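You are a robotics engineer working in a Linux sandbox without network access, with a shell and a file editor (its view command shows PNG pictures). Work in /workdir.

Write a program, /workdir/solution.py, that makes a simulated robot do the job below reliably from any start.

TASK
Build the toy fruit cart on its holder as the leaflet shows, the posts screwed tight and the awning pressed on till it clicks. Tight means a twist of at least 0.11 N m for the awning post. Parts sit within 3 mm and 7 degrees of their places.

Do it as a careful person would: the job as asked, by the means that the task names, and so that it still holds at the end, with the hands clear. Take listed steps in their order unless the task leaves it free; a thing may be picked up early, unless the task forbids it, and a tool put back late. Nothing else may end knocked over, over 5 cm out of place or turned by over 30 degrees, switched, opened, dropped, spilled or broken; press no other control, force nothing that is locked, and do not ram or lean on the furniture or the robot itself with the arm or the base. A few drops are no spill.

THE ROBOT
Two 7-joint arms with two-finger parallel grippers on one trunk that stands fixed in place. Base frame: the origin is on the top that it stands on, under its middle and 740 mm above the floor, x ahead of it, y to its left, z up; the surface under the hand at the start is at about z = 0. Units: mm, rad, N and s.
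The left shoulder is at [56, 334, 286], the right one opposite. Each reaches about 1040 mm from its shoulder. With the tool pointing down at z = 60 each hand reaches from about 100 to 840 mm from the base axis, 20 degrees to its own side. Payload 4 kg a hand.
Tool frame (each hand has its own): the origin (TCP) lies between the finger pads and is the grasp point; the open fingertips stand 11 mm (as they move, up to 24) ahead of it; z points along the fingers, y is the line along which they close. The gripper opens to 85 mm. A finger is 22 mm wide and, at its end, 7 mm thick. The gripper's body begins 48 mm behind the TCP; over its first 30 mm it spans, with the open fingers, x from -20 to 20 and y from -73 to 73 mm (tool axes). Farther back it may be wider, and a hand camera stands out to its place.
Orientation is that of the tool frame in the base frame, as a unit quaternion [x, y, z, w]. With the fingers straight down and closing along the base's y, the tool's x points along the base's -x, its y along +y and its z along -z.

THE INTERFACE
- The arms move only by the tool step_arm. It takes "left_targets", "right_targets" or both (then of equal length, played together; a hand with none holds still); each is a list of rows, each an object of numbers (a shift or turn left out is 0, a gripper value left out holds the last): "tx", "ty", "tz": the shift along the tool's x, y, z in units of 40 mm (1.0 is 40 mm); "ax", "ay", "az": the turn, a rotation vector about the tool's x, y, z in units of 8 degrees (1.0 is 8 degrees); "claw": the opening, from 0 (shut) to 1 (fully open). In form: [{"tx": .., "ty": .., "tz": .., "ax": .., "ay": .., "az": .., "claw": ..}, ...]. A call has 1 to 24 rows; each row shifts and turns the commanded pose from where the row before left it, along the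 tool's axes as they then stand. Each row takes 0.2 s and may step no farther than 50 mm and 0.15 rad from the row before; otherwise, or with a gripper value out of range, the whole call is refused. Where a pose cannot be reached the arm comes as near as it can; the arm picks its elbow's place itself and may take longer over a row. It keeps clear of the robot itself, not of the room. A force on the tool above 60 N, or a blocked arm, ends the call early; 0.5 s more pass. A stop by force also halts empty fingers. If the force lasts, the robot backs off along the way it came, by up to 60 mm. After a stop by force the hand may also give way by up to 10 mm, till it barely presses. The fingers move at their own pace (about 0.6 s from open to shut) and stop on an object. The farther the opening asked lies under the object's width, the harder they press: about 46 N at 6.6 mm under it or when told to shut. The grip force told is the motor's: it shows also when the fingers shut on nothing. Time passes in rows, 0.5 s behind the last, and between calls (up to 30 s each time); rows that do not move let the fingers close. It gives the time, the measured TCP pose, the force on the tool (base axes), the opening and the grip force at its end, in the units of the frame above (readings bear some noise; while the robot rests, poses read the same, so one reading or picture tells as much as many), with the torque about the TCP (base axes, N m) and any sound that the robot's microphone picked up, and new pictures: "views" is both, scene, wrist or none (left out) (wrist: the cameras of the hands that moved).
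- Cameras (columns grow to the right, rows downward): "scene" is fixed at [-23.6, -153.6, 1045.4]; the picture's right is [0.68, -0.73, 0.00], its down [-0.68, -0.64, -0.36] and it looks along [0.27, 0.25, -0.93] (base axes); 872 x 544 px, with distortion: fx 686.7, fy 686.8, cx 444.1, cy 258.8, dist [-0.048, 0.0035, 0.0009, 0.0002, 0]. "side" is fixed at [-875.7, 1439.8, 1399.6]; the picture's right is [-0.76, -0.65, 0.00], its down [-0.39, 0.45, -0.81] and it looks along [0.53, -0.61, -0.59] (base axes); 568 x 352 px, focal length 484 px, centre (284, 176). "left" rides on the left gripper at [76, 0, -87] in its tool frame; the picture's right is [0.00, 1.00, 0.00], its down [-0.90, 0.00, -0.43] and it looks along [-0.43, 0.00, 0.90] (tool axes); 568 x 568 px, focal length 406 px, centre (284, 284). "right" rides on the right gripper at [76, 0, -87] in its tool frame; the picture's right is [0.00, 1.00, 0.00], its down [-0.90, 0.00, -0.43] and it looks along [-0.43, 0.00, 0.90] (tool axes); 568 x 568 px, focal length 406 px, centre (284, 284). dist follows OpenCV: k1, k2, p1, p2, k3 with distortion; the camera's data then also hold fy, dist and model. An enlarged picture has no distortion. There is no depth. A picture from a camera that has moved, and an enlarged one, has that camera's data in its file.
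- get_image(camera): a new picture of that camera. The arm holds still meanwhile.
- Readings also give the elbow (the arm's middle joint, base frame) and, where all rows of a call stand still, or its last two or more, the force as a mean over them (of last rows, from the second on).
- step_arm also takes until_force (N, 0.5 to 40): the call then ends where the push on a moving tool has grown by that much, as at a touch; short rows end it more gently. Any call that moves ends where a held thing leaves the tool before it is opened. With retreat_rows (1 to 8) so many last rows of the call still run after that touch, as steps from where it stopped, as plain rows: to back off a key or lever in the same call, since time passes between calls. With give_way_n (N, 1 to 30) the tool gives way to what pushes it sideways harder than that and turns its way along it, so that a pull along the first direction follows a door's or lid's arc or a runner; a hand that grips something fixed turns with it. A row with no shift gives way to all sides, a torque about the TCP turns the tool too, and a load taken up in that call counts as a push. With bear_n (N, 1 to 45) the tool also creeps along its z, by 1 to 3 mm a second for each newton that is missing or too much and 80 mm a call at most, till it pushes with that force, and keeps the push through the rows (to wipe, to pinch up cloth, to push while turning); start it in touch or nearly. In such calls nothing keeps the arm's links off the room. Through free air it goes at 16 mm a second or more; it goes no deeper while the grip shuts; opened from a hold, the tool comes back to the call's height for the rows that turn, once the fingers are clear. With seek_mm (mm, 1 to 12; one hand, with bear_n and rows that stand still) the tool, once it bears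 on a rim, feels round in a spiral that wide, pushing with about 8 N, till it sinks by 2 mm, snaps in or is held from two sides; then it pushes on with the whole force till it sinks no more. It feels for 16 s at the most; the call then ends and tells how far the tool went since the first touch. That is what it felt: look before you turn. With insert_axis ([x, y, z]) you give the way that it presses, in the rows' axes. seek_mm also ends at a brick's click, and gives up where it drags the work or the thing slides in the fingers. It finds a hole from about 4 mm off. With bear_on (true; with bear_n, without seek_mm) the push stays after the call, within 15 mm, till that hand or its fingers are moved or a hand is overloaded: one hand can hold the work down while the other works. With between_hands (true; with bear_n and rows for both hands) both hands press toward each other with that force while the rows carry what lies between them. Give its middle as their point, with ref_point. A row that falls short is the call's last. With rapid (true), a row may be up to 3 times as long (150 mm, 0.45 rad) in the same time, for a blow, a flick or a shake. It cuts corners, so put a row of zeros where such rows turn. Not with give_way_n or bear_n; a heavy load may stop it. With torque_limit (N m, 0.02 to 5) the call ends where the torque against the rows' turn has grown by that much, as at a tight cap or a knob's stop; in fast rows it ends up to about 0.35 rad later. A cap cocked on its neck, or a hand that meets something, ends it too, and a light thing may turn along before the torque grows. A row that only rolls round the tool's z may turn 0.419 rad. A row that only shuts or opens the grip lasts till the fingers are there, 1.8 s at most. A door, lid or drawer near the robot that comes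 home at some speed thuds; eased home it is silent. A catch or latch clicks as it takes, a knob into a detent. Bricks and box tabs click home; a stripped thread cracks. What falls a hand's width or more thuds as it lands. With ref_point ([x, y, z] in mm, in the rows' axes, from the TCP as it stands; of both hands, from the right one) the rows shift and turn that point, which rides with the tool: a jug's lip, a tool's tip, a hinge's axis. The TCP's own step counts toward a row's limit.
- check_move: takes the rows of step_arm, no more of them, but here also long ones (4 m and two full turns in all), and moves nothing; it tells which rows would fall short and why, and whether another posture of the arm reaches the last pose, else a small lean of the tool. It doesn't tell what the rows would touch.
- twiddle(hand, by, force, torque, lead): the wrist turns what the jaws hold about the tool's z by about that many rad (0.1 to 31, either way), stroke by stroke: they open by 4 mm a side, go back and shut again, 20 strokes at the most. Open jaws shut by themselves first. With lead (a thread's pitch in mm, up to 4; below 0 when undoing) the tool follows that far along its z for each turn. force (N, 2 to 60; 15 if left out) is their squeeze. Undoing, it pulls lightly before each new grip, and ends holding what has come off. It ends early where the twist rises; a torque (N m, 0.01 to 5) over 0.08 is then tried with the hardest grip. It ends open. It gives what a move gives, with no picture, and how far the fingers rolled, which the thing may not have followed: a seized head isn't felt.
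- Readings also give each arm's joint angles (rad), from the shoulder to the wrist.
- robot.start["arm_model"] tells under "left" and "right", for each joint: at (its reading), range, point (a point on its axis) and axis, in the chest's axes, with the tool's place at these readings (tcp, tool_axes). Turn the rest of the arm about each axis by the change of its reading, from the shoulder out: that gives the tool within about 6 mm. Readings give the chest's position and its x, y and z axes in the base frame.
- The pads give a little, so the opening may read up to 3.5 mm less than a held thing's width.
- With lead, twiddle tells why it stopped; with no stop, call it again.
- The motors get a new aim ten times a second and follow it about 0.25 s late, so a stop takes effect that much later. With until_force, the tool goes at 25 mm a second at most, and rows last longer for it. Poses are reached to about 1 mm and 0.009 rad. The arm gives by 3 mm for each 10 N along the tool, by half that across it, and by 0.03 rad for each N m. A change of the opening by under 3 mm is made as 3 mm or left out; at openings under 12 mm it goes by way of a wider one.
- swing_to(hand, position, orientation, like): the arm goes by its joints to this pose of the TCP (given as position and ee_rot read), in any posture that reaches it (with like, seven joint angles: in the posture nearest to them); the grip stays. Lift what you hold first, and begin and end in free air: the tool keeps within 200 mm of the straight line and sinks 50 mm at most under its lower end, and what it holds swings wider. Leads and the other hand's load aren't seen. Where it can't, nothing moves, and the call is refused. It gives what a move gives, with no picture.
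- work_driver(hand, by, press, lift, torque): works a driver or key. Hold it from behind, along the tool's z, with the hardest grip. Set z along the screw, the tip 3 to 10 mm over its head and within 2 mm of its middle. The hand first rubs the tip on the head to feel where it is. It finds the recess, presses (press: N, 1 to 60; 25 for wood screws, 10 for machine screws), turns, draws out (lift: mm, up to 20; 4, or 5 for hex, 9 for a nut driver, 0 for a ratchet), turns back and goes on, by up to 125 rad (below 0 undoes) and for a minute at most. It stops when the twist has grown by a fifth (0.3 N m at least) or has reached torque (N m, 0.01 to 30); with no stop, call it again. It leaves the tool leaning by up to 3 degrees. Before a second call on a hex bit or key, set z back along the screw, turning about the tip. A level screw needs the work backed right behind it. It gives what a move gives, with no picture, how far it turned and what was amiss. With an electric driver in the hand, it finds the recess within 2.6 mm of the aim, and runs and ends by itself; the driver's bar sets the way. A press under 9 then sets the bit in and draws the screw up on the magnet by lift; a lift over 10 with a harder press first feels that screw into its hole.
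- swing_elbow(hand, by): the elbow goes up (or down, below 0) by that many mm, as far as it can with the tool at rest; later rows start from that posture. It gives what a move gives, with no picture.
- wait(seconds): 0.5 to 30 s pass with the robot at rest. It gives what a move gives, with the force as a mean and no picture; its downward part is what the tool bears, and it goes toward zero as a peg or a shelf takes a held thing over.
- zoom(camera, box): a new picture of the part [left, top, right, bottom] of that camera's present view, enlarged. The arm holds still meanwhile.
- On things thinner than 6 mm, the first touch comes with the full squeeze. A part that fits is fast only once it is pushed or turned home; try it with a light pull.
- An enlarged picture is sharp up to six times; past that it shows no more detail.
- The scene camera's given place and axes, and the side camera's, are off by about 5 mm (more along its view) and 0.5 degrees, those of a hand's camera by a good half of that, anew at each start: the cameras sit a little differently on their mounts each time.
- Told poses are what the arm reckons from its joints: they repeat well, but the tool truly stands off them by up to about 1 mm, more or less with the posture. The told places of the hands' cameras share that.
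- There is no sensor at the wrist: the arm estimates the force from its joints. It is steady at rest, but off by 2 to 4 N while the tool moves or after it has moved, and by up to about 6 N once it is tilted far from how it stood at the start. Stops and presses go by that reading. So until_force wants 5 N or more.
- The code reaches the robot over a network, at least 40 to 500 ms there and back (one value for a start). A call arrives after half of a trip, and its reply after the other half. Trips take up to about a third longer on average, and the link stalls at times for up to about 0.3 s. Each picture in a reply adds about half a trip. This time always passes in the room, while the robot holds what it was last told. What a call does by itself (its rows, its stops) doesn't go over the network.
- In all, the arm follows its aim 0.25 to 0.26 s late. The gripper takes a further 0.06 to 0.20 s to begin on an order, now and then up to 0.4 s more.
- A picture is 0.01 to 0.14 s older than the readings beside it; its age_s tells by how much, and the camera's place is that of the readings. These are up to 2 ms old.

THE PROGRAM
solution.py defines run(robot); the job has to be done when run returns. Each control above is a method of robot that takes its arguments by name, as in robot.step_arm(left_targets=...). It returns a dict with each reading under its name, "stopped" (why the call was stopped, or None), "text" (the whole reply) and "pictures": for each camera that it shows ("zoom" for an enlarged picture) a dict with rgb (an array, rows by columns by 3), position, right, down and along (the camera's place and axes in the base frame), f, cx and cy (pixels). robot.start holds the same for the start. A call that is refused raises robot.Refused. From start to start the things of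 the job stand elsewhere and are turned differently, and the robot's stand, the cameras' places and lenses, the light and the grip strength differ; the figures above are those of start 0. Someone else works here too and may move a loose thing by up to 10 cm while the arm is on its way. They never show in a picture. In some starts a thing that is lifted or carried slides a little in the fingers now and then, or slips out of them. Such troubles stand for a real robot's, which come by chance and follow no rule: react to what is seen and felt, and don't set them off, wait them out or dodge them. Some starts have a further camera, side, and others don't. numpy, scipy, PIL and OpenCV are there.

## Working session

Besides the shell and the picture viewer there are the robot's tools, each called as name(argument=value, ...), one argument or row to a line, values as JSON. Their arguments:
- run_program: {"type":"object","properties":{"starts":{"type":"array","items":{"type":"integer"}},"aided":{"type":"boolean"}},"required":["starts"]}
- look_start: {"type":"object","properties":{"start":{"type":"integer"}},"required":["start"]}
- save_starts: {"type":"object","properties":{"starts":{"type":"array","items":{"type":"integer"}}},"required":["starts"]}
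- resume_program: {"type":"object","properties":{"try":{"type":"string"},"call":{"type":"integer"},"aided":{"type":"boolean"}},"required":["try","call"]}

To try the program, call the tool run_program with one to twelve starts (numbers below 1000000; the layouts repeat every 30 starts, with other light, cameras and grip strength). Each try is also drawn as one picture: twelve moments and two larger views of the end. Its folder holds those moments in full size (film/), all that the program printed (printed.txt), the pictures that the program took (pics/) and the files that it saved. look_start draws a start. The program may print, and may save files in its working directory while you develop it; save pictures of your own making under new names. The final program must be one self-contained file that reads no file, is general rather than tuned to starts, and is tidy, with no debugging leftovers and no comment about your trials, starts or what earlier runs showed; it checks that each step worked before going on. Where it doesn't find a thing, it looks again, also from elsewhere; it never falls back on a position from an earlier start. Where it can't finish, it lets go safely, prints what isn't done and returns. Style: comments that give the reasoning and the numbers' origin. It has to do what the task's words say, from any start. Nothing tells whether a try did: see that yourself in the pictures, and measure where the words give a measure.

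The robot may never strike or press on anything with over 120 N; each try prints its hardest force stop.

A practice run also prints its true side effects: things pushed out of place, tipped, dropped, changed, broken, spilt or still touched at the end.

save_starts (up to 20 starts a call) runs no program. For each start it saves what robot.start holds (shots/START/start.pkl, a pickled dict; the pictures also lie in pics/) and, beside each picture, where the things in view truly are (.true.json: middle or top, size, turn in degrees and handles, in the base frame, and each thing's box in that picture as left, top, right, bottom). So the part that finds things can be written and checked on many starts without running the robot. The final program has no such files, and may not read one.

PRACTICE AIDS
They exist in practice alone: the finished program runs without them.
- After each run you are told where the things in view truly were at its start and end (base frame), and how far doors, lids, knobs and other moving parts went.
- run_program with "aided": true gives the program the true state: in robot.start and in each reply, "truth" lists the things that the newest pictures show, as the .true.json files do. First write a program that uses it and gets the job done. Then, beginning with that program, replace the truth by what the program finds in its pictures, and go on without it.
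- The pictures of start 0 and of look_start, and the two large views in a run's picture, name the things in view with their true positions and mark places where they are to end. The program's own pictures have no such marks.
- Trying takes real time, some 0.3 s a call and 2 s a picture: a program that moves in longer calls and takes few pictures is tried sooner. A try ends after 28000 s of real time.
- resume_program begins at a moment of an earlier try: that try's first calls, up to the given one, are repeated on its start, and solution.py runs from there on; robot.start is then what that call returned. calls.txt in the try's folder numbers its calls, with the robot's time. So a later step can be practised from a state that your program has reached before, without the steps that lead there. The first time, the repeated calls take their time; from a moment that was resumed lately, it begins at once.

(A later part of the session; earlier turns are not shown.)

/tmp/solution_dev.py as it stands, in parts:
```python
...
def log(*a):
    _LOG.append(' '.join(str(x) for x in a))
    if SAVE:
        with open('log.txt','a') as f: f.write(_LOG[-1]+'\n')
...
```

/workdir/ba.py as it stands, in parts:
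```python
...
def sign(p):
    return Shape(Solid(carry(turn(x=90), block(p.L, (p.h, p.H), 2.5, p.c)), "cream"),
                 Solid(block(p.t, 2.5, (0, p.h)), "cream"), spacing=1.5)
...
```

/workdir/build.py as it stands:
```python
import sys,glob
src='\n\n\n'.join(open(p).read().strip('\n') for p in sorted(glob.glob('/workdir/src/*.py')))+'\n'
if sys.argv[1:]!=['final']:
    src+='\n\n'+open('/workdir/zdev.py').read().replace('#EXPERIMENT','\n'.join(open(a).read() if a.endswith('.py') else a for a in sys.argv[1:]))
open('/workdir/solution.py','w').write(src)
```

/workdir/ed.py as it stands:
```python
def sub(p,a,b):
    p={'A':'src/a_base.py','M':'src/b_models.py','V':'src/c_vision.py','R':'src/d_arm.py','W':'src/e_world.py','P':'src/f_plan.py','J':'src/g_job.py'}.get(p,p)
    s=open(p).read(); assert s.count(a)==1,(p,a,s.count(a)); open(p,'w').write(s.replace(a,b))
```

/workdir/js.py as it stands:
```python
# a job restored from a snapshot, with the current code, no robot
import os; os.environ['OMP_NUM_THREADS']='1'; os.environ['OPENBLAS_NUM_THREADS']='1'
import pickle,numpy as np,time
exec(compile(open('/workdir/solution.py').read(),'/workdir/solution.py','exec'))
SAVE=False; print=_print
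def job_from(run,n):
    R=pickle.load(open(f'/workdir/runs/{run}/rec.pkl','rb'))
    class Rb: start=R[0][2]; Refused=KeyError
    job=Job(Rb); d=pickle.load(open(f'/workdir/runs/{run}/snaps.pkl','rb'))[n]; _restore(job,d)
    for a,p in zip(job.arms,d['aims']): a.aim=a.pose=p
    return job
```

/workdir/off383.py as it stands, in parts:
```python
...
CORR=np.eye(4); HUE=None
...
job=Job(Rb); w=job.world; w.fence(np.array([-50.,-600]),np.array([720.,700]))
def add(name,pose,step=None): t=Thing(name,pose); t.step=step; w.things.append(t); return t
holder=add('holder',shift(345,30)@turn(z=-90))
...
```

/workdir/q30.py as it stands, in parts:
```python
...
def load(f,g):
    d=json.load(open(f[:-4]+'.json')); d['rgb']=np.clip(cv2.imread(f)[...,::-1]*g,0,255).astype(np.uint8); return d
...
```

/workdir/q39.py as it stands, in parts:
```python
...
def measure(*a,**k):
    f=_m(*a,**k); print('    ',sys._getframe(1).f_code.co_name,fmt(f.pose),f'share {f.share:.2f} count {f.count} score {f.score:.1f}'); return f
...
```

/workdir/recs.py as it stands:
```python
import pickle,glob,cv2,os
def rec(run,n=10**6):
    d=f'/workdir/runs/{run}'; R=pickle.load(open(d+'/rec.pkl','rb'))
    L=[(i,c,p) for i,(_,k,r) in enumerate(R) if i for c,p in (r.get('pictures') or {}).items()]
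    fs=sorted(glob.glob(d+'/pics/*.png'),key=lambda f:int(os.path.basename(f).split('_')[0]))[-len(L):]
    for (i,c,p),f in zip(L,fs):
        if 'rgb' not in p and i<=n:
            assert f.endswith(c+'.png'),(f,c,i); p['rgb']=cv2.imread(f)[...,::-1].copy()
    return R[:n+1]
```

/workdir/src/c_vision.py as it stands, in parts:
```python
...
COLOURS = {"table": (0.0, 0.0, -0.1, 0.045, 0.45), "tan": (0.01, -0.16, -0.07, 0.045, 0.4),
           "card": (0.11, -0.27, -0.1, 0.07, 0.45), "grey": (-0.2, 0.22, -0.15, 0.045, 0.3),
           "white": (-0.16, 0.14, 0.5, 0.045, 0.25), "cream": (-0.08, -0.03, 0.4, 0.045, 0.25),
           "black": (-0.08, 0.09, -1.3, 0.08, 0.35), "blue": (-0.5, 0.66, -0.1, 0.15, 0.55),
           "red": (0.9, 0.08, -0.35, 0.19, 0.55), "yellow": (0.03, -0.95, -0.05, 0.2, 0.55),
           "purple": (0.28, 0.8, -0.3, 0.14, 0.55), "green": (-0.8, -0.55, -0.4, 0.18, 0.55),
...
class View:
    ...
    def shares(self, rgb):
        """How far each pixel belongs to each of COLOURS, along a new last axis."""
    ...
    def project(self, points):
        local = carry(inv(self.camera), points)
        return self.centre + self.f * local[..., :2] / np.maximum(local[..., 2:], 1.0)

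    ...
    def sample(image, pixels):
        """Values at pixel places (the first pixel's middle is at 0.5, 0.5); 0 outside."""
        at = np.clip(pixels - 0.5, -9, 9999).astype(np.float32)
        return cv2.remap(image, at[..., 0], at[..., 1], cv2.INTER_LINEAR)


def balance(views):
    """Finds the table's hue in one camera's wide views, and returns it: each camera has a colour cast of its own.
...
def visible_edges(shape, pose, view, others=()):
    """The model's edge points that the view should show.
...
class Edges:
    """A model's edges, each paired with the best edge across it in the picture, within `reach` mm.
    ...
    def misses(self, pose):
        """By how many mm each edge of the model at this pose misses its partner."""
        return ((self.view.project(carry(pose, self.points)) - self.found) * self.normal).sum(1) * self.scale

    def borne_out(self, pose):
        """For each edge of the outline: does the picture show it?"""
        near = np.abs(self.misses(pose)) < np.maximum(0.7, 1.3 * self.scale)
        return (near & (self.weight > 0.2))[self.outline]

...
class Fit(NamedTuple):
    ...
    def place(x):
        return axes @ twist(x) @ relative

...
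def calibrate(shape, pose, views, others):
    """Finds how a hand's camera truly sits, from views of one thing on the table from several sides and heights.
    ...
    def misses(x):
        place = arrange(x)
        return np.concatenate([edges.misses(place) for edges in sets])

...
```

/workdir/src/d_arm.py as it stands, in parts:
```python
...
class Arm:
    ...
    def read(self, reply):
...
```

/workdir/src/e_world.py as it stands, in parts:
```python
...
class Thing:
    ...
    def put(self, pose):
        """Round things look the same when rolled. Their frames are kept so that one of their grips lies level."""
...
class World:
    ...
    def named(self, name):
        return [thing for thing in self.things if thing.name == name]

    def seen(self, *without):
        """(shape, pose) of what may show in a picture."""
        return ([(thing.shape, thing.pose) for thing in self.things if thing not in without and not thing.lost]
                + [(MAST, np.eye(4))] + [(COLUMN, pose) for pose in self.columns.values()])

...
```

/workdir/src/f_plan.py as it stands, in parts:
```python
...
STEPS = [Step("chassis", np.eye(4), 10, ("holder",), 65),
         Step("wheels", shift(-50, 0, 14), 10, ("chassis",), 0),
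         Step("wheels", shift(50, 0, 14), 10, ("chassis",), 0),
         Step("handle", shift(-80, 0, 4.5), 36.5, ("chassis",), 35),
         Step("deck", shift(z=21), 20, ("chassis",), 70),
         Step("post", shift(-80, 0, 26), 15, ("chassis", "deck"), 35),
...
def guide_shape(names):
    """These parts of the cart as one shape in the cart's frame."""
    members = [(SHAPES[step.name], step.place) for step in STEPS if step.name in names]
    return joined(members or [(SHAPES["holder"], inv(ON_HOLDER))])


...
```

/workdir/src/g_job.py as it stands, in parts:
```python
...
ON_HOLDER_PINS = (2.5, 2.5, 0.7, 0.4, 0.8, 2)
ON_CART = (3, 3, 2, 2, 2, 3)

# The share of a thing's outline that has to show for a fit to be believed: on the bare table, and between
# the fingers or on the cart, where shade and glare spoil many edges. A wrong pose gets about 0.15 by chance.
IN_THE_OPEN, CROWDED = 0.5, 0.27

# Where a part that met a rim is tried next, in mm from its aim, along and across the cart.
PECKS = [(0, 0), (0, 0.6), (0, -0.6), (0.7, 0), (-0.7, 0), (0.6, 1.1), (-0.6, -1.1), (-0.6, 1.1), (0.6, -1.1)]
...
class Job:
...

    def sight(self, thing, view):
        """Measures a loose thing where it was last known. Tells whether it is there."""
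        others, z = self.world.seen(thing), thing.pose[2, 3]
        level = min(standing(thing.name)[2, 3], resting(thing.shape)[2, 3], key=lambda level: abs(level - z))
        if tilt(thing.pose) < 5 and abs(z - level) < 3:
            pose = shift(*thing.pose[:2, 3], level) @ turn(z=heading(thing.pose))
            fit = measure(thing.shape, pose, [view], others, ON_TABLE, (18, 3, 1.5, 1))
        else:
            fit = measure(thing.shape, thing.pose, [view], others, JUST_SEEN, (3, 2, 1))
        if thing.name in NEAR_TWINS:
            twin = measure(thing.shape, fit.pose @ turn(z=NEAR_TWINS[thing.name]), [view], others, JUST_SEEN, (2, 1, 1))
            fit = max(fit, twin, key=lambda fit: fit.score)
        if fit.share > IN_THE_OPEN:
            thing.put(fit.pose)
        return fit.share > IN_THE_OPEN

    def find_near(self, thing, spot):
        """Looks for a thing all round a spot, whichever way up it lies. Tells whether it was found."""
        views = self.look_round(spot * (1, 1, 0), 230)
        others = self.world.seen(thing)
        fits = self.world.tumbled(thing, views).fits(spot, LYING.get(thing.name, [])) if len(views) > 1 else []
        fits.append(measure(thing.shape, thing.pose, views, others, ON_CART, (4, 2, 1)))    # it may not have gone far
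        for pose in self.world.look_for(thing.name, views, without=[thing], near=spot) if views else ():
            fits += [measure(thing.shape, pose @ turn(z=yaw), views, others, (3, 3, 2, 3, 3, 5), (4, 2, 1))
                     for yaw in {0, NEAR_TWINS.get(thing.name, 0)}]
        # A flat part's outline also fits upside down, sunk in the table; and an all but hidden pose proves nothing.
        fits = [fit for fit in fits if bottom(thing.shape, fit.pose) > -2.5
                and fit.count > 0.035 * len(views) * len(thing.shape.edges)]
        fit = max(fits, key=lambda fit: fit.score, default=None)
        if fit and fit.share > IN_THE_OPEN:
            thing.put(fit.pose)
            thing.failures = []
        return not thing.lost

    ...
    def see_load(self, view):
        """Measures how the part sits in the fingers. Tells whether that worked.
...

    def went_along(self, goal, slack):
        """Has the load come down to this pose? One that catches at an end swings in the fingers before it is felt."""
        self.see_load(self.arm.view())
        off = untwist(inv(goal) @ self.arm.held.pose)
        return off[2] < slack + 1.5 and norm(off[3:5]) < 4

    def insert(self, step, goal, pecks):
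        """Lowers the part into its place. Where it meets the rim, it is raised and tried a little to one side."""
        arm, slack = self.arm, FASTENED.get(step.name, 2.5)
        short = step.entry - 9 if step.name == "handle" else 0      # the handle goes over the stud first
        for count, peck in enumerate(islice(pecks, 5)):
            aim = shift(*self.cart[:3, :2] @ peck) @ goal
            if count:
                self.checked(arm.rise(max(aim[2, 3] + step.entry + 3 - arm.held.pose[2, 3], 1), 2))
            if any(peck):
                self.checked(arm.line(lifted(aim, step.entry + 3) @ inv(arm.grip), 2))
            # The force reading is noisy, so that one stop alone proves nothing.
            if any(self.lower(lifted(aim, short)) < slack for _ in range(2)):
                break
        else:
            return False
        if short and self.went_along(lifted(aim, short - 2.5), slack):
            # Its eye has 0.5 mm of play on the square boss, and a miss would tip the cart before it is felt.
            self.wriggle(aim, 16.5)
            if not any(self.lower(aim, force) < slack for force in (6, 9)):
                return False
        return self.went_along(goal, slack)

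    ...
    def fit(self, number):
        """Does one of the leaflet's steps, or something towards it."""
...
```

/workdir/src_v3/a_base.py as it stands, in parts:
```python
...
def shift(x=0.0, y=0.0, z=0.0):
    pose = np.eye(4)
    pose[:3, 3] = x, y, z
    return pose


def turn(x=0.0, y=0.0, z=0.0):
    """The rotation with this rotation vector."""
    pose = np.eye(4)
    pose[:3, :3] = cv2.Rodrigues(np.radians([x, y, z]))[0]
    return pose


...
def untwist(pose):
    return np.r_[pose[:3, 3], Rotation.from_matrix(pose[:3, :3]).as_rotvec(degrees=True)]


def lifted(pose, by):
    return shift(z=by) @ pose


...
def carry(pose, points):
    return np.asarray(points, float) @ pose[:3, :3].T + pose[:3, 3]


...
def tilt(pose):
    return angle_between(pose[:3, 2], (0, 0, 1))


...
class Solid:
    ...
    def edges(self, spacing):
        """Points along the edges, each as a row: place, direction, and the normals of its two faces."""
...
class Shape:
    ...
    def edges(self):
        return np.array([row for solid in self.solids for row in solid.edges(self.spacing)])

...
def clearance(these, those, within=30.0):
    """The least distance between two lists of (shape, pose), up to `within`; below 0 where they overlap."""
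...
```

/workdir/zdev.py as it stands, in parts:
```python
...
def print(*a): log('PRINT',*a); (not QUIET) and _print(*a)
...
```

View /workdir/v/p383c.png

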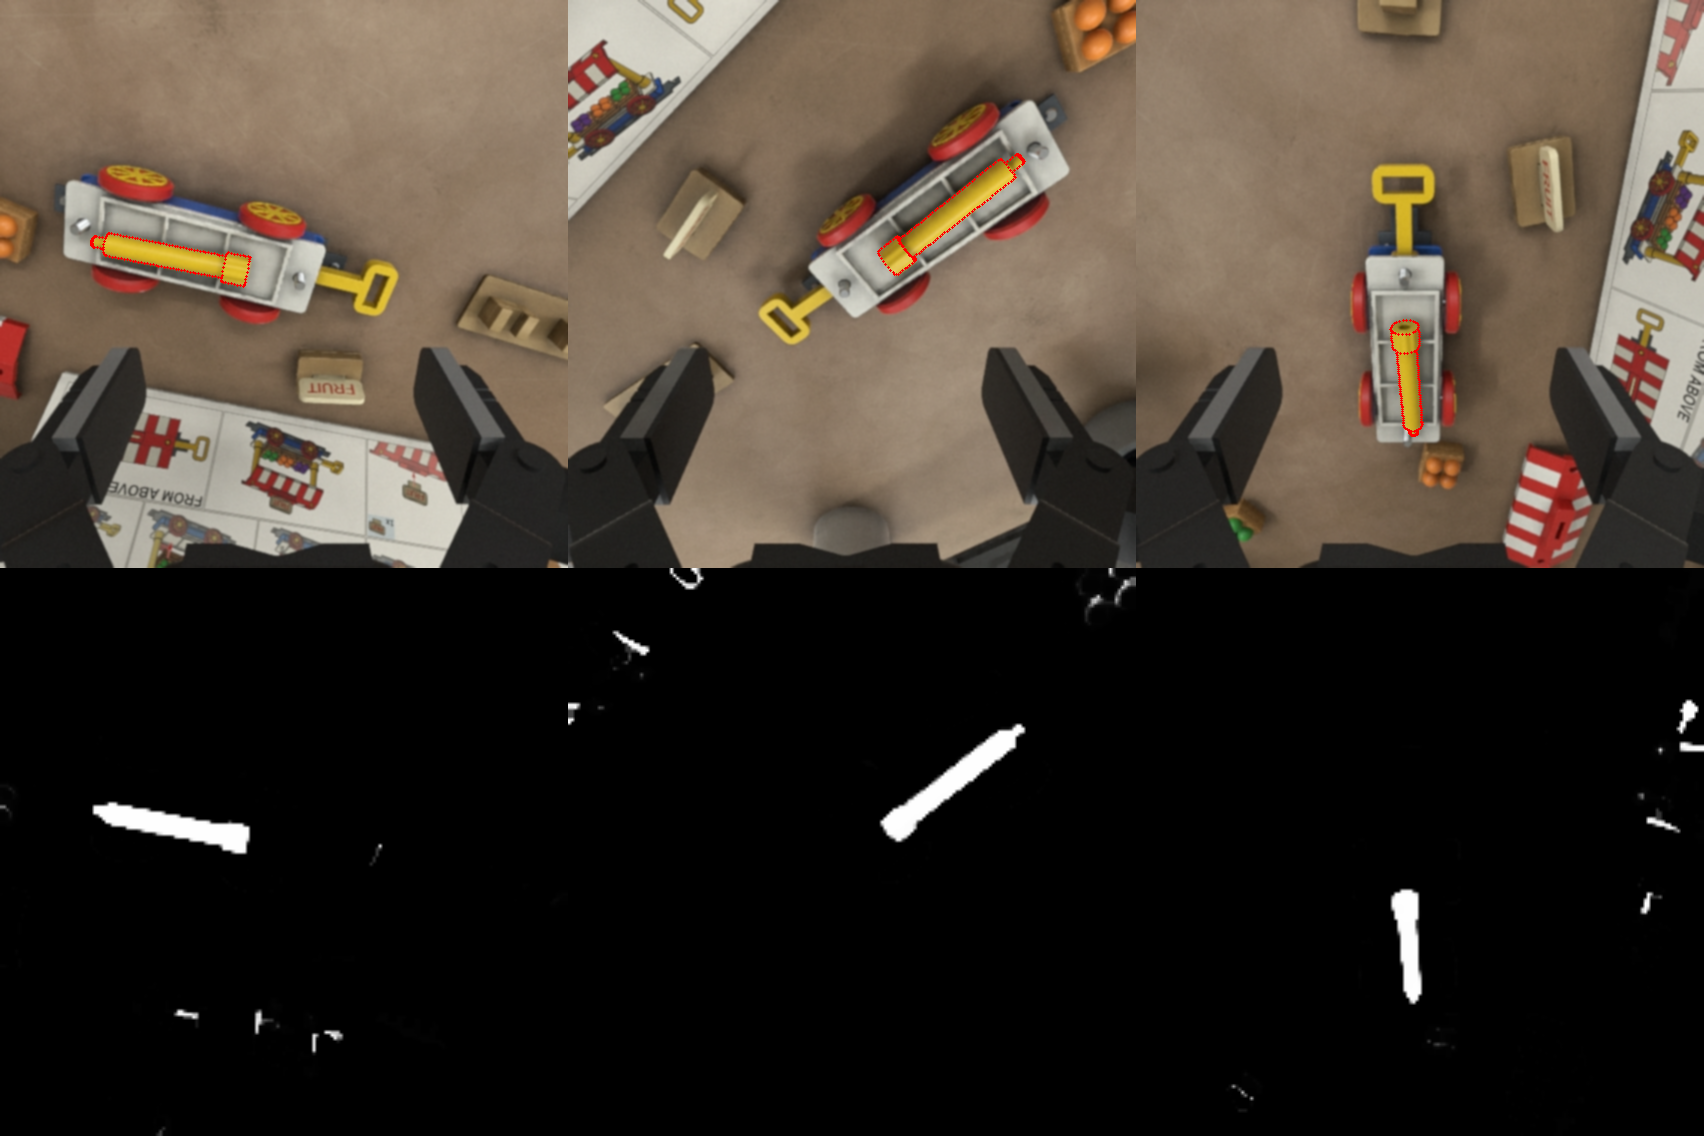

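```bash
cd /workdir && cp -r src src_v4 && python3 - <<'E'
from ed import sub
sub('J','''# The share of a thing's outline that has to show for a fit to be believed: on the bare table, and between
# the fingers or on the cart, where shade and glare spoil many edges. A wrong pose gets about 0.15 by chance.
IN_THE_OPEN, CROWDED = 0.5, 0.27
''','''# The share of a thing's outline that has to show for a fit to be believed: on the bare table, and between
# the fingers or on the cart, where shade and glare spoil many edges. A wrong pose gets about 0.15 by chance,
# and the best of many guesses 0.25; so a little more is asked of what has fallen onto the cart.
IN_THE_OPEN, CROWDED, FALLEN_ON_CART = 0.5, 0.27, 0.35
''')
sub('J','''    def sight(self, thing, view):
''','''    def accept(self, thing, fit):
        """Takes a loose thing to be where a fit has it, if enough of it shows there. Tells whether that is so."""
        cart = [(part.shape, part.pose) for part in self.world.things if part.on_cart]
        shows = fit.share > (FALLEN_ON_CART if clearance([(thing.shape, fit.pose)], cart) < 3 else IN_THE_OPEN)
        if shows:
            thing.put(fit.pose)
        return shows

    def sight(self, thing, view):
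''')
sub('J','''        if fit.share > IN_THE_OPEN:
            thing.put(fit.pose)
        return fit.share > IN_THE_OPEN
''','''        return self.accept(thing, fit)
''')
sub('J','''        fit = max(fits, key=lambda fit: fit.score, default=None)
        if fit and fit.share > IN_THE_OPEN:
            thing.put(fit.pose)
            thing.failures = []
''','''        if fits and self.accept(thing, max(fits, key=lambda fit: fit.score)):
            thing.failures = []
''')
sub('J','''    def went_along(self, goal, slack):
        """Has the load come down to this pose? One that catches at an end swings in the fingers before it is felt."""
        self.see_load(self.arm.view())
        off = untwist(inv(goal) @ self.arm.held.pose)
        return off[2] < slack + 1.5 and norm(off[3:5]) < 4
''','''    def tipped(self, step, view):
        """Is the cart's end pushed down at the step's place?

        The cart rocks over the outer edge of the holder's block, by up to 12 degrees, before a push is felt.
        That lets a post that has caught on its stud come down as far as one that has gone over it."""
        end = np.sign(step.place[0, 3])
        edge = self.cart @ shift(36.8 * end)
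        others = self.world.seen(*[thing for thing in self.world.things if thing.name in step.guides])
        fits = [measure(guide_shape(step.guides), edge @ turn(y=end * angle) @ inv(edge) @ self.cart, [view], others,
                        ROCKED, (4, 2, 1), edge) for angle in (0, 4, 8, 12)]
        return any(tilt(fit.pose) > 3 and fit.score > 1.2 * fits[0].score for fit in fits)

    def went_along(self, step, goal, slack):
        """Has the load come down to this pose? One that catches at an end swings in the fingers before it is felt."""
        view = self.arm.view()
        self.see_load(view)
        off = untwist(inv(goal) @ self.arm.held.pose)
        return off[2] < slack + 1.5 and norm(off[3:5]) < 4 and not (step.name == "post" and self.tipped(step, view))
''')
sub('J','self.went_along(lifted(aim, short - 2.5), slack)','self.went_along(step, lifted(aim, short - 2.5), slack)')
sub('J','return self.went_along(goal, slack)','return self.went_along(step, goal, slack)')
sub('J','''ON_CART = (3, 3, 2, 2, 2, 3)
''','''ROCKED = (2.5, 2.5, 1, 0.4, 3, 2)
ON_CART = (3, 3, 2, 2, 2, 3)
''')
E
python3 build.py >/dev/null; ls -d runs/0[4-6]*_start* | while read d; do [ -f $d/snaps.pkl ] && echo $d; done | sed 's/_start.*//' | uniq -c | tr '\n' ' '; grep -n -A14 "== insert post" runs/067_start1048/log.txt | head -24 | cut -c1-200
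```

```text
     10 runs/040       6 runs/041       1 runs/042       1 runs/043       1 runs/044       1 runs/045       4 runs/046       1 runs/047      12 runs/048       1 runs/049       1 runs/050       1 runs/051       3 runs/052      12 runs/053       1 runs/055       2 runs/058       1 runs/059      12 runs/060       3 runs/062       1 runs/064      12 runs/067       1 runs/068       1 runs/069 282:== insert post  
283-#165 step_arm right n11 {'until_force': 6} t=451 [347.2 11.2 142.2 y-90.5 t0.5] w15.6 F[0.2 0.3 0.4] M[0.05 0.   0.1 ] stopped in row 11 (right hand): TOUCH 
284-#166 get_image right n0 {'camera': 'right'}
285-   see_load post [345.7 10.2 46.6 y89.5 t0.3] d[-0.14 -0.23 -0.01  0.09 -0.06  0.01] share 0.45 score 43.34 fit81
286-   swung post [345.7 10.1 46.3 y89.5 t0.3] d[-0.41 -0.2   0.28  0.11  0.01  0.  ] share 0.46 score 44.06 fit82
287-   swung post [345.7 -14.5 46.7 y89.7 t14.9] d[-4.44 -0.27  2.61 -0.03 -2.67 -0.1 ] share 0.23 score 15.04 fit83
288-   swung post [345.6 -22.1 50.1 y89.7 t24.2] d[-1.49 -0.07  3.45  0.12  1.08  0.04] share 0.03 score 13.89 fit84
289-   swung post [345.8 -36.3 64.8 y89.7 t38.9] d[ 1.23  0.03 -0.75  0.    1.31  0.02] share 0.00 score 9.43 fit85
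290-   swung post [345.4 -53.4 79.3 y90.3 t55.1] d[-0.73 -0.38  0.69  0.11  0.19 -0.16] share 0.02 score 11.62 fit86
291-   swung post [344.6 -61.2 81.5 y91.5 t65.6] d[-2.9  -0.89 11.01  0.51  4.66 -0.19] share 0.12 score 9.18 fit87
292-   swung post [345.8 15.7 43.1 y89.4 t4.9] d[ 0.45 -0.26  3.9   0.01 -6.88  0.03] share 0.34 score 26.23 fit88
293-   swung post [345.9 34.5 47.5 y89.3 t25.8] d[-10.44  -0.09   6.74   0.16   1.04  -0.07] share 0.12 score 12.39 fit89
294-   swung post [346.1 54.1 59.9 y88.9 t36.7] d[-2.15 -0.72  1.9   0.03 -3.08  0.36] share 0.07 score 10.91 fit90
295-   swung post [346.3 67.8 71.2 y89.0 t52.5] d[-3.96 -0.02  5.55  0.14 -2.24 -0.18] share 0.05 score 8.58 fit91
296-   swung post [348.0 89.8 97.9 y89.3 t69.2] d[ 6.37  0.38 -1.52 -0.34 -0.54  0.26] share 0.09 score 8.30 fit92
--
341:== insert post  
342-#190 step_arm right n11 {'until_force': 6} t=616 [345.2 -151.2 142.3 y90.3 t0.4] w15.9 F[1.6 2.2 1.2] M[-0.35  0.17  0.18] stopped in row 10 (right hand): TOUCH 
343-#191 get_image right n0 {'camera': 'right'}
344-   see_load post [345.5 -150.0 46.8 y-90.3 t0.2] d[-0.01 -0.41  0.07 -0.06 -0.37  0.15] share 0.28 score 24.78 fit110
345-   swung post [345.5 -149.6 46.0 y-90.2 t0.0] d[-0.55 -0.4   0.79 -0.05 -0.2   0.07] share 0.32 score 24.98 fit111
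346-   swung post [346.1 -126.6 46.1 y-90.1 t14.0] d[-4.29 -0.26  3.22  0.48 -2.2   0.08] share 0.23 score 13.94 fit112
347-   swung post [345.0 -117.9 54.4 y-90.1 t24.8] d[ 0.  0.  0.  0. -0. -0.] share 0.00 score 0.00 fit113
348-   swung post [344.8 -104.0 64.2 y-90.2 t38.2] d[ 0.95 -0.07 -0.05 -0.04  1.58 -0.07] share 0.00 score 6.73 fit114
```

```bash
cd /workdir && cat > q41.py <<'E'
exec(open('js.py').read())
import glob,re,sys,recs
part=int(sys.argv[1]); out=[]
for d in sorted(glob.glob('runs/048_*')+glob.glob('runs/053_*')+glob.glob('runs/060_*')+glob.glob('runs/067_*'))[part::2]:
    run=d.split('/')[1]; L=open(d+'/log.txt').read().split('\n'); calls=[]
    for i,l in enumerate(L):
        if l.startswith('== insert post'):
            for m in L[i+1:i+12]:
                if m.startswith('=='): break
                if 'get_image' in m: calls.append(int(m[1:].split()[0])); break
    try: R=recs.rec(run)
    except Exception as e: print(run,'skip',repr(e)[:50]); continue
    S=pickle.load(open(d+'/snaps.pkl','rb'))
    for c in calls:
        n=max(k for k in S if k<c); job=job_from(run,n); step=STEPS[S[n]['step']]
        arm=[a for a in job.arms if a.name==R[c][1]['camera']][0]; job.arm=arm; arm.read(R[c-1][2]); v=arm.view(R[c][2])
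        post=min([t for t in job.world.named('post') if not t.on_cart],key=lambda t:0); post.pose=job.cart@lifted(step.place,5)
        fits=[]; _m=_measure
        def measure(*a): f=_m(*a); fits.append(f); return f
        t=time.time(); r=job.tipped(step,v)
        out.append((max([f.score/max(fits[0].score,1) for f in fits if tilt(f.pose)>3]+[0]),r,run,c,[(round(tilt(f.pose),1),round(f.score)) for f in fits],round(time.time()-t,1)))
out.sort(reverse=True); print(len(out),'insertions, fired',sum(o[1] for o in out))
for o in out[:5]: print(round(o[0],2),*o[1:])
E
(timeout 550 python3 q41.py 0 2>&1 | tail -9 > /tmp/a.txt &  timeout 550 python3 q41.py 1 2>&1 | tail -9 > /tmp/b.txt; wait); cat /tmp/a.txt /tmp/b.txt | cut -c1-200
cat > q42.py <<'E'
exec(open('off383.py').read())
post.pose=shift(347,110.5,48.5); print('383 tipped:',job.tipped(STEPS[5],view(172,16)),' before:',job.tipped(STEPS[5],view(168,16)))
post.lost=True; job.look_round=lambda *a:[view(n) for n in (181,182,184)]
print(job.find_near(post,post.middle),post.middle,tilt(post.pose))
for n in (181,191,192): print(job.sight(post,view(n)),post.middle)
E
timeout 200 python3 q42.py 2>&1 | tail
```

```text
47 insertions, fired 0
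0.84 False 053_start314 189 [(0.7, 83), (2.3, 73), (3.7, 70), (11.8, 30)] 0.4
0.82 False 053_start322 180 [(0.6, 80), (2.7, 71), (3.7, 66), (11.8, 24)] 0.4
0.7 False 053_start316 133 [(1.4, 102), (1.4, 101), (4.6, 71), (9.5, 26)] 0.4
0.67 False 067_start367 169 [(1.0, 102), (1.0, 100), (4.1, 69), (9.1, 30)] 0.4
0.67 False 067_start1038 172 [(0.9, 120), (1.5, 86), (3.9, 81), (9.2, 37)] 0.4
49 insertions, fired 1
1.87 True 060_start354 136 [(2.9, 65), (5.5, 122), (5.5, 122), (8.9, 60)] 0.4
0.87 False 067_start1048 191 [(0.4, 72), (2.2, 67), (3.5, 62), (10.7, 24)] 0.4
0.86 False 053_start323 164 [(0.4, 69), (1.8, 66), (3.1, 59), (9.6, 26)] 0.4
0.77 False 048_start305 173 [(0.9, 100), (1.2, 86), (4.1, 77), (9.5, 30)] 0.4
0.75 False 053_start313 217 [(0.2, 88), (1.1, 74), (3.2, 66), (10.5, 26)] 0.4
383 tipped: True  before: False
True [348.39  16.04  55.02] 89.99900308582468
False [348.39  16.04  55.02]
False [348.39  16.04  55.02]
True [348.17  16.2   54.67]
```

```bash
cd /workdir && grep -n -B1 -A40 "^#135 " runs/060_start354/log.txt | grep -v swung | cut -c1-190 | head -16; cat > q43.py <<'E'
exec(open('off383.py').read())
import recs
R=recs.rec('060_start354',136); a=R[136][2]['pictures']; a=list(a.values())[0]['rgb']; k=max(i for i in range(136) if R[i][2].get('pictures')); b=list(R[k][2]['pictures'].values())[0]['rgb']
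p=shift(348.4,16.05,55)@turn(z=-87.2)@turn(y=90)@shift(z=-54.4); tiles=[b[120:520,84:484,::-1],a[120:520,84:484,::-1]]
for n in (181,182,184,191,192):
    v=view(n); e=Edges(post.shape,p,v,w.seen(post),1); o=e.outline
    near=(np.abs(e.misses(p))<np.maximum(.7,1.3*e.scale))[o]; print(n,'near',near.mean().round(2),'weight>.2',(e.weight[o]>.2).mean().round(2),'median w',np.median(e.weight[o]).round(2))
    pts,nor,pa,pb=visible_edges(post.shape,p,v,w.seen(post)); px=v.project(carry(p,pts)); sg=np.where(pa=='yellow',1,-1)[:,None]
    for d in (-2,2,3,4):
        sh=v.shares(v.sample(v.rgb,(px+d*sg*nor)[o][None]))[0].mean(0); print('   ',d,{c:round(float(x),2) for c,x in zip(COLOURS,sh) if x>.04})
    if n==181:
        im=cv2.resize(v.rgb[...,::-1].astype(np.uint8),None,fx=2,fy=2)
        for q,g in zip(px[o],e.borne_out(p)): cv2.circle(im,tuple((2*q).astype(int)),1,(0,255,0) if g else (0,0,255),-1)
        tiles.append(im[330:730,150:550])
cv2.imwrite('v/p383d.png',np.hstack(tiles))
E
timeout 200 python3 q43.py 2>&1 | tail -26
```

```text
237-== insert post  
238:#135 step_arm left n11 {'until_force': 6} t=384 [345.7 109.9 147.9 y-90.9 t0.2] w16.1 F[-2.   0.4  1.1] M[-0.2  -0.33  0.01] stopped in row 6 (left hand): TOUCH 
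239-#136 get_image left n0 {'camera': 'left'}
240-   see_load post [345.5 110.3 52.9 y-90.7 t0.8] d[-0.45  0.03 -0.19  0.04  0.74 -0.11] share 0.89 score 53.70 fit72
242-== screw 
243-#137 step_arm left n1  t=386 [345.6 109.7 148.2 y-90.9 t0.1] w24.5 F[-2.   0.7 -0.2] M[-0.19 -0.34  0.01]  
244-#138 step_arm left n1  t=387 [345.5 109.9 148.0 y-91.0 t0.4] w24.5 F[-1.5  0.7 -0.5] M[ 0.01 -0.38 -0.06]  
245-#139 twiddle left n0 {'by': 9, 'force': 15, 'lead': 1.25, 'torque': 0.2} t=389 [345.4 110.0 147.9 y-91.0 t0.4] w0.0 F[-1.5  0.8 -0.6] M[ 0.   -0.38 -0.06] the jaws are shut, and hold not
246-#140 step_arm left n1  t=390 [345.6 109.8 148.0 y-90.3 t0.1] w0.0 F[-1.9  0.4 -1.4] M[ 0.02 -0.32 -0.12]  
247-#141 twiddle left n0 {'by': 9, 'force': 15, 'lead': 1.25, 'torque': 0.2} t=393 [345.4 109.9 147.9 y-90.3 t0.2] w0.0 F[-1.9  0.4 -1.4] M[ 0.02 -0.3  -0.13] the jaws are shut, and hold not
248-#142 step_arm left n1  t=394 [345.2 110.7 147.9 y-91.0 t0.2] w0.0 F[-1.3 -0.3 -0.9] M[ 0.11 -0.26  0.06]  
249-#143 twiddle left n0 {'by': 9, 'force': 15, 'lead': 1.25, 'torque': 0.2} t=396 [345.3 110.7 148.0 y-90.9 t0.2] w0.0 F[-1.3 -0.3 -0.8] M[ 0.11 -0.26  0.06] the jaws are shut, and hold not
250-#144 step_arm left n1  t=397 [345.7 109.8 147.7 y-91.5 t0.3] w0.0 F[-0.9 -0.3 -1.6] M[ 0.01 -0.22 -0.02]  
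251-#145 twiddle left n0 {'by': 9, 'force': 15, 'lead': 1.25, 'torque': 0.2} t=399 [345.8 109.9 147.6 y-91.5 t0.3] w0.0 F[-0.8 -0.4 -1.5] M[ 0.02 -0.22 -0.02] the jaws are shut, and hold not
252-#146 step_arm left n1  t=400 [345.4 110.6 147.9 y-91.0 t0.2] w0.0 F[-0.6  0.1 -1.1] M[ 0.   -0.13  0.02]  
253-#147 twiddle left n0 {'by': 9, 'force': 15, 'lead': 1.25, 'torque': 0.2} t=403 [345.4 110.7 147.9 y-91.0 t0.2] w0.0 F[-0.6  0.2 -1. ] M[-0.02 -0.13  0.02] the jaws are shut, and hold not
181 near 0.99 weight>.2 0.3 median w 0.15
    -2 {'yellow': 0.97}
    2 {'table': 0.38, 'tan': 0.05, 'white': 0.14, 'cream': 0.36}
    3 {'table': 0.09, 'grey': 0.15, 'white': 0.48, 'cream': 0.08, 'black': 0.16}
    4 {'grey': 0.3, 'white': 0.51, 'black': 0.11}
182 near 1.0 weight>.2 0.5 median w 0.21
    -2 {'yellow': 0.94}
    2 {'table': 0.17, 'tan': 0.2, 'card': 0.06, 'white': 0.22, 'cream': 0.32}
    3 {'table': 0.23, 'white': 0.53, 'cream': 0.06, 'black': 0.1}
    4 {'table': 0.16, 'grey': 0.07, 'white': 0.57, 'black': 0.14}
184 near 0.97 weight>.2 0.51 median w 0.25
    -2 {'yellow': 0.97}
    2 {'table': 0.21, 'white': 0.47, 'cream': 0.25}
    3 {'table': 0.06, 'grey': 0.14, 'white': 0.73, 'black': 0.04}
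    4 {'grey': 0.2, 'white': 0.73}
191 near 0.97 weight>.2 0.29 median w 0.15
    -2 {'yellow': 0.97}
    2 {'table': 0.23, 'tan': 0.13, 'white': 0.32, 'cream': 0.24}
    3 {'table': 0.15, 'grey': 0.15, 'white': 0.51, 'cream': 0.05, 'black': 0.12}
    4 {'grey': 0.28, 'white': 0.53, 'black': 0.12}
192 near 0.96 weight>.2 0.46 median w 0.17
    -2 {'card': 0.07, 'yellow': 0.88}
    2 {'table': 0.24, 'tan': 0.08, 'white': 0.41, 'cream': 0.2}
    3 {'table': 0.15, 'grey': 0.09, 'white': 0.57, 'black': 0.14}
    4 {'table': 0.08, 'grey': 0.18, 'white': 0.58, 'black': 0.14}
```

View /workdir/v/p383d.png

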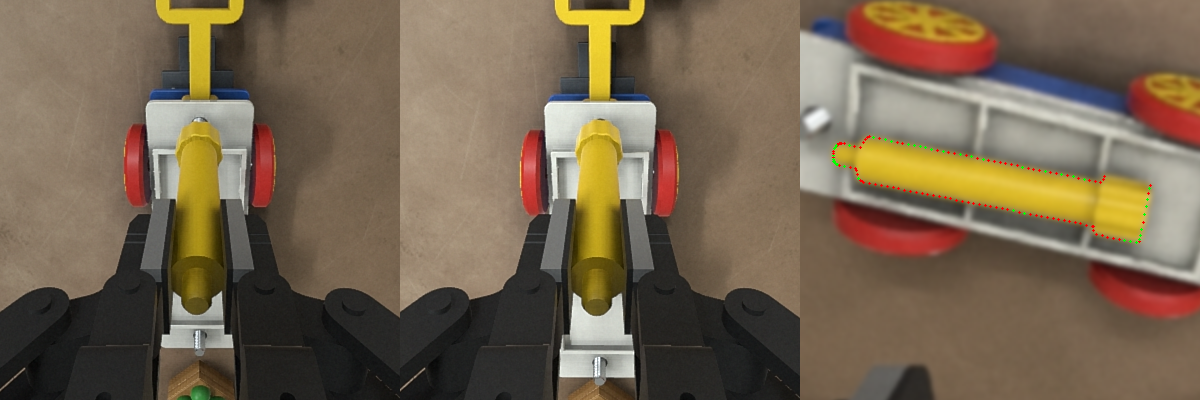

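```bash
cd /workdir && python3 - <<'E'
from ed import sub
sub('J','''# and the best of many guesses 0.25; so a little more is asked of what has fallen onto the cart.
IN_THE_OPEN, CROWDED, FALLEN_ON_CART = 0.5, 0.27, 0.35
''','''# and the best of a search's many guesses 0.25; so a little more is asked of what is found on the cart.
IN_THE_OPEN, CROWDED, FOUND_ON_CART = 0.5, 0.27, 0.35
''')
sub('J','''    def accept(self, thing, fit):
''','''    def accept(self, thing, fit, share_on_cart):
''')
sub('J','(FALLEN_ON_CART if clearance','(share_on_cart if clearance')
sub('J','return self.accept(thing, fit)','return self.accept(thing, fit, CROWDED)')
sub('J','self.accept(thing, max(fits, key=lambda fit: fit.score))','self.accept(thing, max(fits, key=lambda fit: fit.score), FOUND_ON_CART)')
E
cat > q44.py <<'E'
exec(open('off383.py').read())
HL,CL=HUE,CORR
HUE=balance([view(n) for n in (17,18,20,21,23)]); CORR=np.eye(4)
CR,_=calibrate(holder.shape,holder.pose,[view(n) for n in (30,31,33,34,36)],w.seen(holder,*[t for t in w.things if t.on_cart]))
add('carton',shift(650,520)@turn(z=-88))
post.pose=job.cart@STEPS[5].place; post.lost=True
d=dict(things=[(t.name,t.pose,{k:v for k,v in t.__dict__.items() if k not in('name','pose','shape','failures')}) for t in w.things],low=w.low,high=w.high,cart=job.cart,arm='left',corr=[CL,CR],hues=[HL,HUE])
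os.makedirs('cases/s383',exist_ok=True); pickle.dump({146:d},open('cases/s383/snaps.pkl','wb')); print(untwist(CR))
E
timeout 200 python3 q44.py; cat > x_stop.py <<'E'
_fit3=Job.fit
def _stop(self,n):
    if n>6: raise RuntimeError('dev stop: posts done')
    return _fit3(self,n)
Job.fit=_stop
E
python3 build.py "SNAP=('../cases/s383',146)" x_stop.py; grep -n "^== fit 5" -B2 runs/067_start1048/log.txt runs/060_start354/log.txt runs/067_start368/log.txt | grep -v swung | cut -c1-110; python3 -c "
import pickle
for r in ('067_start1048','060_start354','067_start368'): print(r,[k for k,v in pickle.load(open(f'runs/{r}/snaps.pkl','rb')).items() if v['step']==5])"
```

```text
[ 1.53  0.09 -0.42 -0.19 -0.01 -0.01]
runs/067_start1048/log.txt-261-#154 step_arm right n3 {'views': 'wrist'} t=424 [345.7 -50.1 97.6 y-90.0 t31.2]
runs/067_start1048/log.txt-262-   sits_right deck [344.5 -69.4 37.4 y-90.4 t0.4] d[ 0.46 -0.22  0.79 -0.13  0.
runs/067_start1048/log.txt:263:== fit 5
--
runs/060_start354/log.txt-216-#124 step_arm left n4 {'views': 'wrist'} t=352 [344.8 39.1 97.5 y89.4 t0.8] w61.
runs/060_start354/log.txt-217-   sits_right deck [344.7 29.0 37.5 y89.2 t0.1] d[ 0.51 -0.37  0.14 -0.07 -0.63 
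runs/060_start354/log.txt:218:== fit 5
--
runs/060_start354/log.txt-289-   see_cart guide [344.4 30.0 17.0 y-90.9 t0.1] d[ 0.55  0.02  0.99  0.06  0.12 
runs/060_start354/log.txt-290-   sits_right deck [344.5 30.0 38.0 y89.1 t0.1] d[-0.01  0.03  0.04 -0.   -0.07 
runs/060_start354/log.txt:291:== fit 5
--
runs/060_start354/log.txt-315-#183 step_arm left n8 {'views': 'wrist'} t=502 [225.2 15.3 159.4 y-136.3 t50.2] 
runs/060_start354/log.txt-316-   sight post [239.7 29.9 -0.0 y-135.4 t0.1] d[-0.19  0.04 -0.    0.02  0.13  0.
runs/060_start354/log.txt:317:== fit 5
--
runs/067_start368/log.txt-274-#148 step_arm right n3 {'views': 'wrist'} t=422 [295.2 -11.7 97.1 y90.1 t23.3] w
runs/067_start368/log.txt-275-   sits_right deck [294.1 -20.7 37.6 y-90.5 t0.4] d[-0.18  0.25  0.7  -0.36 -0.4
runs/067_start368/log.txt:276:== fit 5
067_start1048 [154]
060_start354 [124, 165, 183]
067_start368 [148]
```

resume_program(
  try="071_start383",
  call=146,
  aided=false,
)

```text
start 383: the program ran to its end; ended at 869 s after 93 calls; force stops 0; side effects: none; picture: runs/072_start383/film.png
truly, at the start (base frame, mm): cart chassis middle [169.0, 221.0, 21.0], turned 83.0 degrees; wheel set middle [475.0, 286.0, 25.0], turned 171.0 degrees; wheel set middle [298.0, 230.0, 25.0], turned -51.0 degrees; pull handle middle [176.0, 52.0, 8.0], turned -20.0 degrees; cart deck middle [465.0, 10.0, 5.0], turned -92.0 degrees; purple fruit punnet middle [524.0, -369.0, 15.0], turned 8.0 degrees; orange fruit punnet middle [378.0, -129.0, 15.0], turned 169.0 degrees; green fruit punnet middle [140.0, -222.0, 15.0], turned -59.0 degrees; fruit sign middle [451.0, 170.0, 25.0], turned -78.0 degrees; awning post middle [323.0, -218.0, 55.0], turned -124.0 degrees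; awning post middle [388.0, -385.0, 55.0], turned -69.0 degrees; striped awning middle [510.0, -208.0, 18.0], turned -96.0 degrees; leaflet middle [612.0, 133.0, 133.0], turned -89.0 degrees; sign rest middle [451.0, 170.0, 7.0], turned -78.0 degrees; wheel rest middle [348.0, 333.0, 15.0], turned -93.0 degrees
truly, at the end (base frame, mm): cart chassis middle [345.0, 30.0, 37.0], turned -90.0 degrees; wheel set middle [345.0, -20.0, 30.0], turned 90.0 degrees; wheel set middle [347.0, 80.0, 30.0], turned 90.0 degrees; pull handle middle [346.0, 143.0, 28.0], turned -93.0 degrees; cart deck middle [345.0, 30.0, 42.0], turned -90.0 degrees; purple fruit punnet middle [524.0, -369.0, 15.0], turned 8.0 degrees; orange fruit punnet middle [378.0, -129.0, 15.0], turned 169.0 degrees; green fruit punnet middle [140.0, -222.0, 15.0], turned -59.0 degrees; fruit sign middle [451.0, 170.0, 25.0], turned -78.0 degrees; awning post middle [345.0, 110.0, 97.0], turned -30.0 degrees; awning post middle [344.0, -50.0, 97.0], turned -170.0 degrees; striped awning middle [510.0, -208.0, 18.0], turned -96.0 degrees; sign rest middle [451.0, 170.0, 7.0], turned -78.0 degrees; leaflet middle [612.0, 133.0, 133.0], turned -89.0 degrees; wheel rest middle [348.0, 333.0, 15.0], turned -93.0 degrees
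EXC RuntimeError('dev stop: posts done')
```

```bash
cd /workdir && grep "^==\|TROUBLE" runs/072_start383/log.txt | cut -c1-110 | head -16; cat > x_miss.py <<'E'
_ins=Job.insert; _MISSED=set()
def _insert(self,step,goal,pecks):
    if step.name=='post' and id(step) not in _MISSED:
        _MISSED.add(id(step)); next(pecks)
        from itertools import chain
        pecks=chain([(2.5,0) if step.place[0,3]<0 else (-1.5,2.0)],pecks)
    r=_ins(self,step,goal,pecks); log('   insert ->',r); return r
Job.insert=_insert
_tip=Job.tipped
def _tipped(self,step,view): r=_tip(self,step,view); log('   TIPPED',r); return r
Job.tipped=_tipped
E
python3 build.py x_miss.py x_stop.py
```

```text
== find_again post[345.9 110.2 42.0 y-90.0 t0.0]
== find_near post[345.9 110.2 42.0 y-90.0 t0.0] 
== fit 5
== move_aside post[345.9 70.3 55.4 y92.7 t89.9] post
== take post[345.9 70.3 55.4 y92.7 t89.9] left lean40 pitch90 flip180 ((0, 0, 35), 4, 0, 16) o30
== find_again post[345.9 70.3 55.4 y92.7 t89.9]
== find_near post[345.9 70.3 55.4 y92.7 t89.9] 
== fit 5
== move_aside post[345.8 70.3 55.5 y-87.1 t90.0] post
== take post[345.8 70.3 55.5 y-87.1 t90.0] left lean40 pitch90 flip180 ((0, 0, 35), 4, 0, 16) o30
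== find_again post[345.8 70.3 55.5 y-87.1 t90.0]
== find_near post[345.8 70.3 55.5 y-87.1 t90.0] 
== fit 5
== move_aside post[345.6 70.4 54.9 y92.9 t89.9] post
== take post[345.6 70.4 54.9 y92.9 t89.9] left lean-40 pitch90 flip0 ((0, 0, 60), 4, 0, 16) o30
== set_down 
```

resume_program(
  try="060_start354",
  call=124,
  aided=false,
)

```text
start 354: the program ran to its end; ended at 759 s after 78 calls; force stops 0; side effects: none; picture: runs/073_start354/film.png
truly, at the start (base frame, mm): cart chassis middle [239.0, 340.0, 21.0], turned -89.0 degrees; wheel set middle [221.0, 159.0, 25.0], turned 96.0 degrees; wheel set middle [347.0, 434.0, 25.0], turned 118.0 degrees; pull handle middle [246.0, -34.0, 8.0], turned -110.0 degrees; cart deck middle [443.0, 0.0, 5.0], turned -102.0 degrees; purple fruit punnet middle [280.0, -243.0, 15.0], turned -23.0 degrees; orange fruit punnet middle [588.0, -356.0, 15.0], turned -38.0 degrees; green fruit punnet middle [344.0, -158.0, 15.0], turned -135.0 degrees; fruit sign middle [388.0, 208.0, 25.0], turned -91.0 degrees; awning post middle [406.0, -181.0, 55.0], turned -75.0 degrees; awning post middle [336.0, -387.0, 55.0], turned -79.0 degrees; striped awning middle [582.0, -202.0, 18.0], turned -80.0 degrees; leaflet middle [619.0, 170.0, 133.0], turned -90.0 degrees; sign rest middle [388.0, 208.0, 7.0], turned -91.0 degrees; wheel rest middle [425.0, 330.0, 15.0], turned -90.0 degrees
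truly, at the end (base frame, mm): cart chassis middle [345.0, 30.0, 37.0], turned -90.0 degrees; wheel set middle [343.0, 80.0, 30.0], turned -90.0 degrees; wheel set middle [345.0, -20.0, 30.0], turned 90.0 degrees; pull handle middle [345.0, 143.0, 28.0], turned -91.0 degrees; cart deck middle [345.0, 31.0, 42.0], turned -90.0 degrees; purple fruit punnet middle [280.0, -243.0, 15.0], turned -23.0 degrees; orange fruit punnet middle [588.0, -356.0, 15.0], turned -38.0 degrees; green fruit punnet middle [344.0, -158.0, 15.0], turned -135.0 degrees; fruit sign middle [388.0, 208.0, 25.0], turned -91.0 degrees; awning post middle [345.0, 110.0, 97.0], turned -162.0 degrees; awning post middle [344.0, -50.0, 97.0], turned -171.0 degrees; striped awning middle [582.0, -202.0, 18.0], turned -80.0 degrees; sign rest middle [388.0, 208.0, 7.0], turned -91.0 degrees; leaflet middle [619.0, 170.0, 133.0], turned -90.0 degrees; wheel rest middle [425.0, 330.0, 15.0], turned -90.0 degrees
EXC RuntimeError('dev stop: posts done')
```

```bash
cd /workdir && grep "^== \(ins\|aim\|scr\|fit\|find\)\|TROUBLE\|TIPPED\|insert ->\|until_force': 6" runs/073_start354/log.txt | cut -c1-150 | head -40
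```

```text
== fit 5
== aim post left lean0 pitch0 flip0 ((0, 0, 84), 12, 0, 16) o30
== insert post  
#12 step_arm left n11 {'until_force': 6} t=385 [346.1 108.7 149.0 y-90.8 t0.2] w16.1 F[-2.  0.  2.] M[ 0.06 -0.29  0.  ] stopped in row 6 (left hand):
#13 step_arm left n7 {'until_force': 6} t=387 [346.0 108.7 148.5 y-90.8 t0.2] w16.1 F[-3.7  0.4  1.4] M[ 0.01 -0.55  0.04] stopped in row 4 (left hand
#16 step_arm left n11 {'until_force': 6} t=392 [346.8 111.3 143.4 y-90.8 t0.7] w16.1 F[-1.7  0.1  0.7] M[-0.13 -0.39  0.08] stopped in row 9 (left han
   TIPPED False
   insert -> True
== screw 
== fit 6
== aim post right lean0 pitch0 flip180 ((0, 0, 84), 12, 0, 16) o30
== insert post  
#46 step_arm right n11 {'until_force': 6} t=570 [347.1 -49.7 151.6 y89.2 t0.3] w15.7 F[ 1.1 -0.6  1.9] M[0.21 0.11 0.  ] stopped in row 7 (right hand)
#47 step_arm right n8 {'until_force': 6} t=572 [347.0 -49.9 145.0 y89.7 t0.6] w15.7 F[-1.  -0.1  2.5] M[ 0.17 -0.15  0.04] stopped in row 6 (right han
   TIPPED True
   insert -> False
== aim post right lean0 pitch0 flip180 ((0, 0, 84), 12, 0, 16) o30
== insert post  
#55 step_arm right n11 {'until_force': 6} t=585 [347.3 -53.2 152.7 y89.7 t3.3] w15.7 F[-0.3 -0.7  2.1] M[ 0.28 -0.14 -0.14] stopped in row 6 (right ha
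#56 step_arm right n8 {'until_force': 6} t=587 [345.6 -54.5 145.1 y90.2 t2.8] w15.7 F[ 0.1 -1.8  3.3] M[0.05 0.22 0.01] stopped in row 6 (right hand):
   TIPPED True
   insert -> False
== aim post right lean0 pitch0 flip180 ((0, 0, 84), 12, 0, 16) o30
== insert post  
#64 step_arm right n11 {'until_force': 6} t=601 [345.0 -53.6 144.3 y89.6 t4.2] w15.7 F[-0.2 -0.8  1.8] M[ 0.16 -0.04  0.07] stopped in row 9 (right ha
   TIPPED False
   insert -> True
== screw 
== fit 7
```

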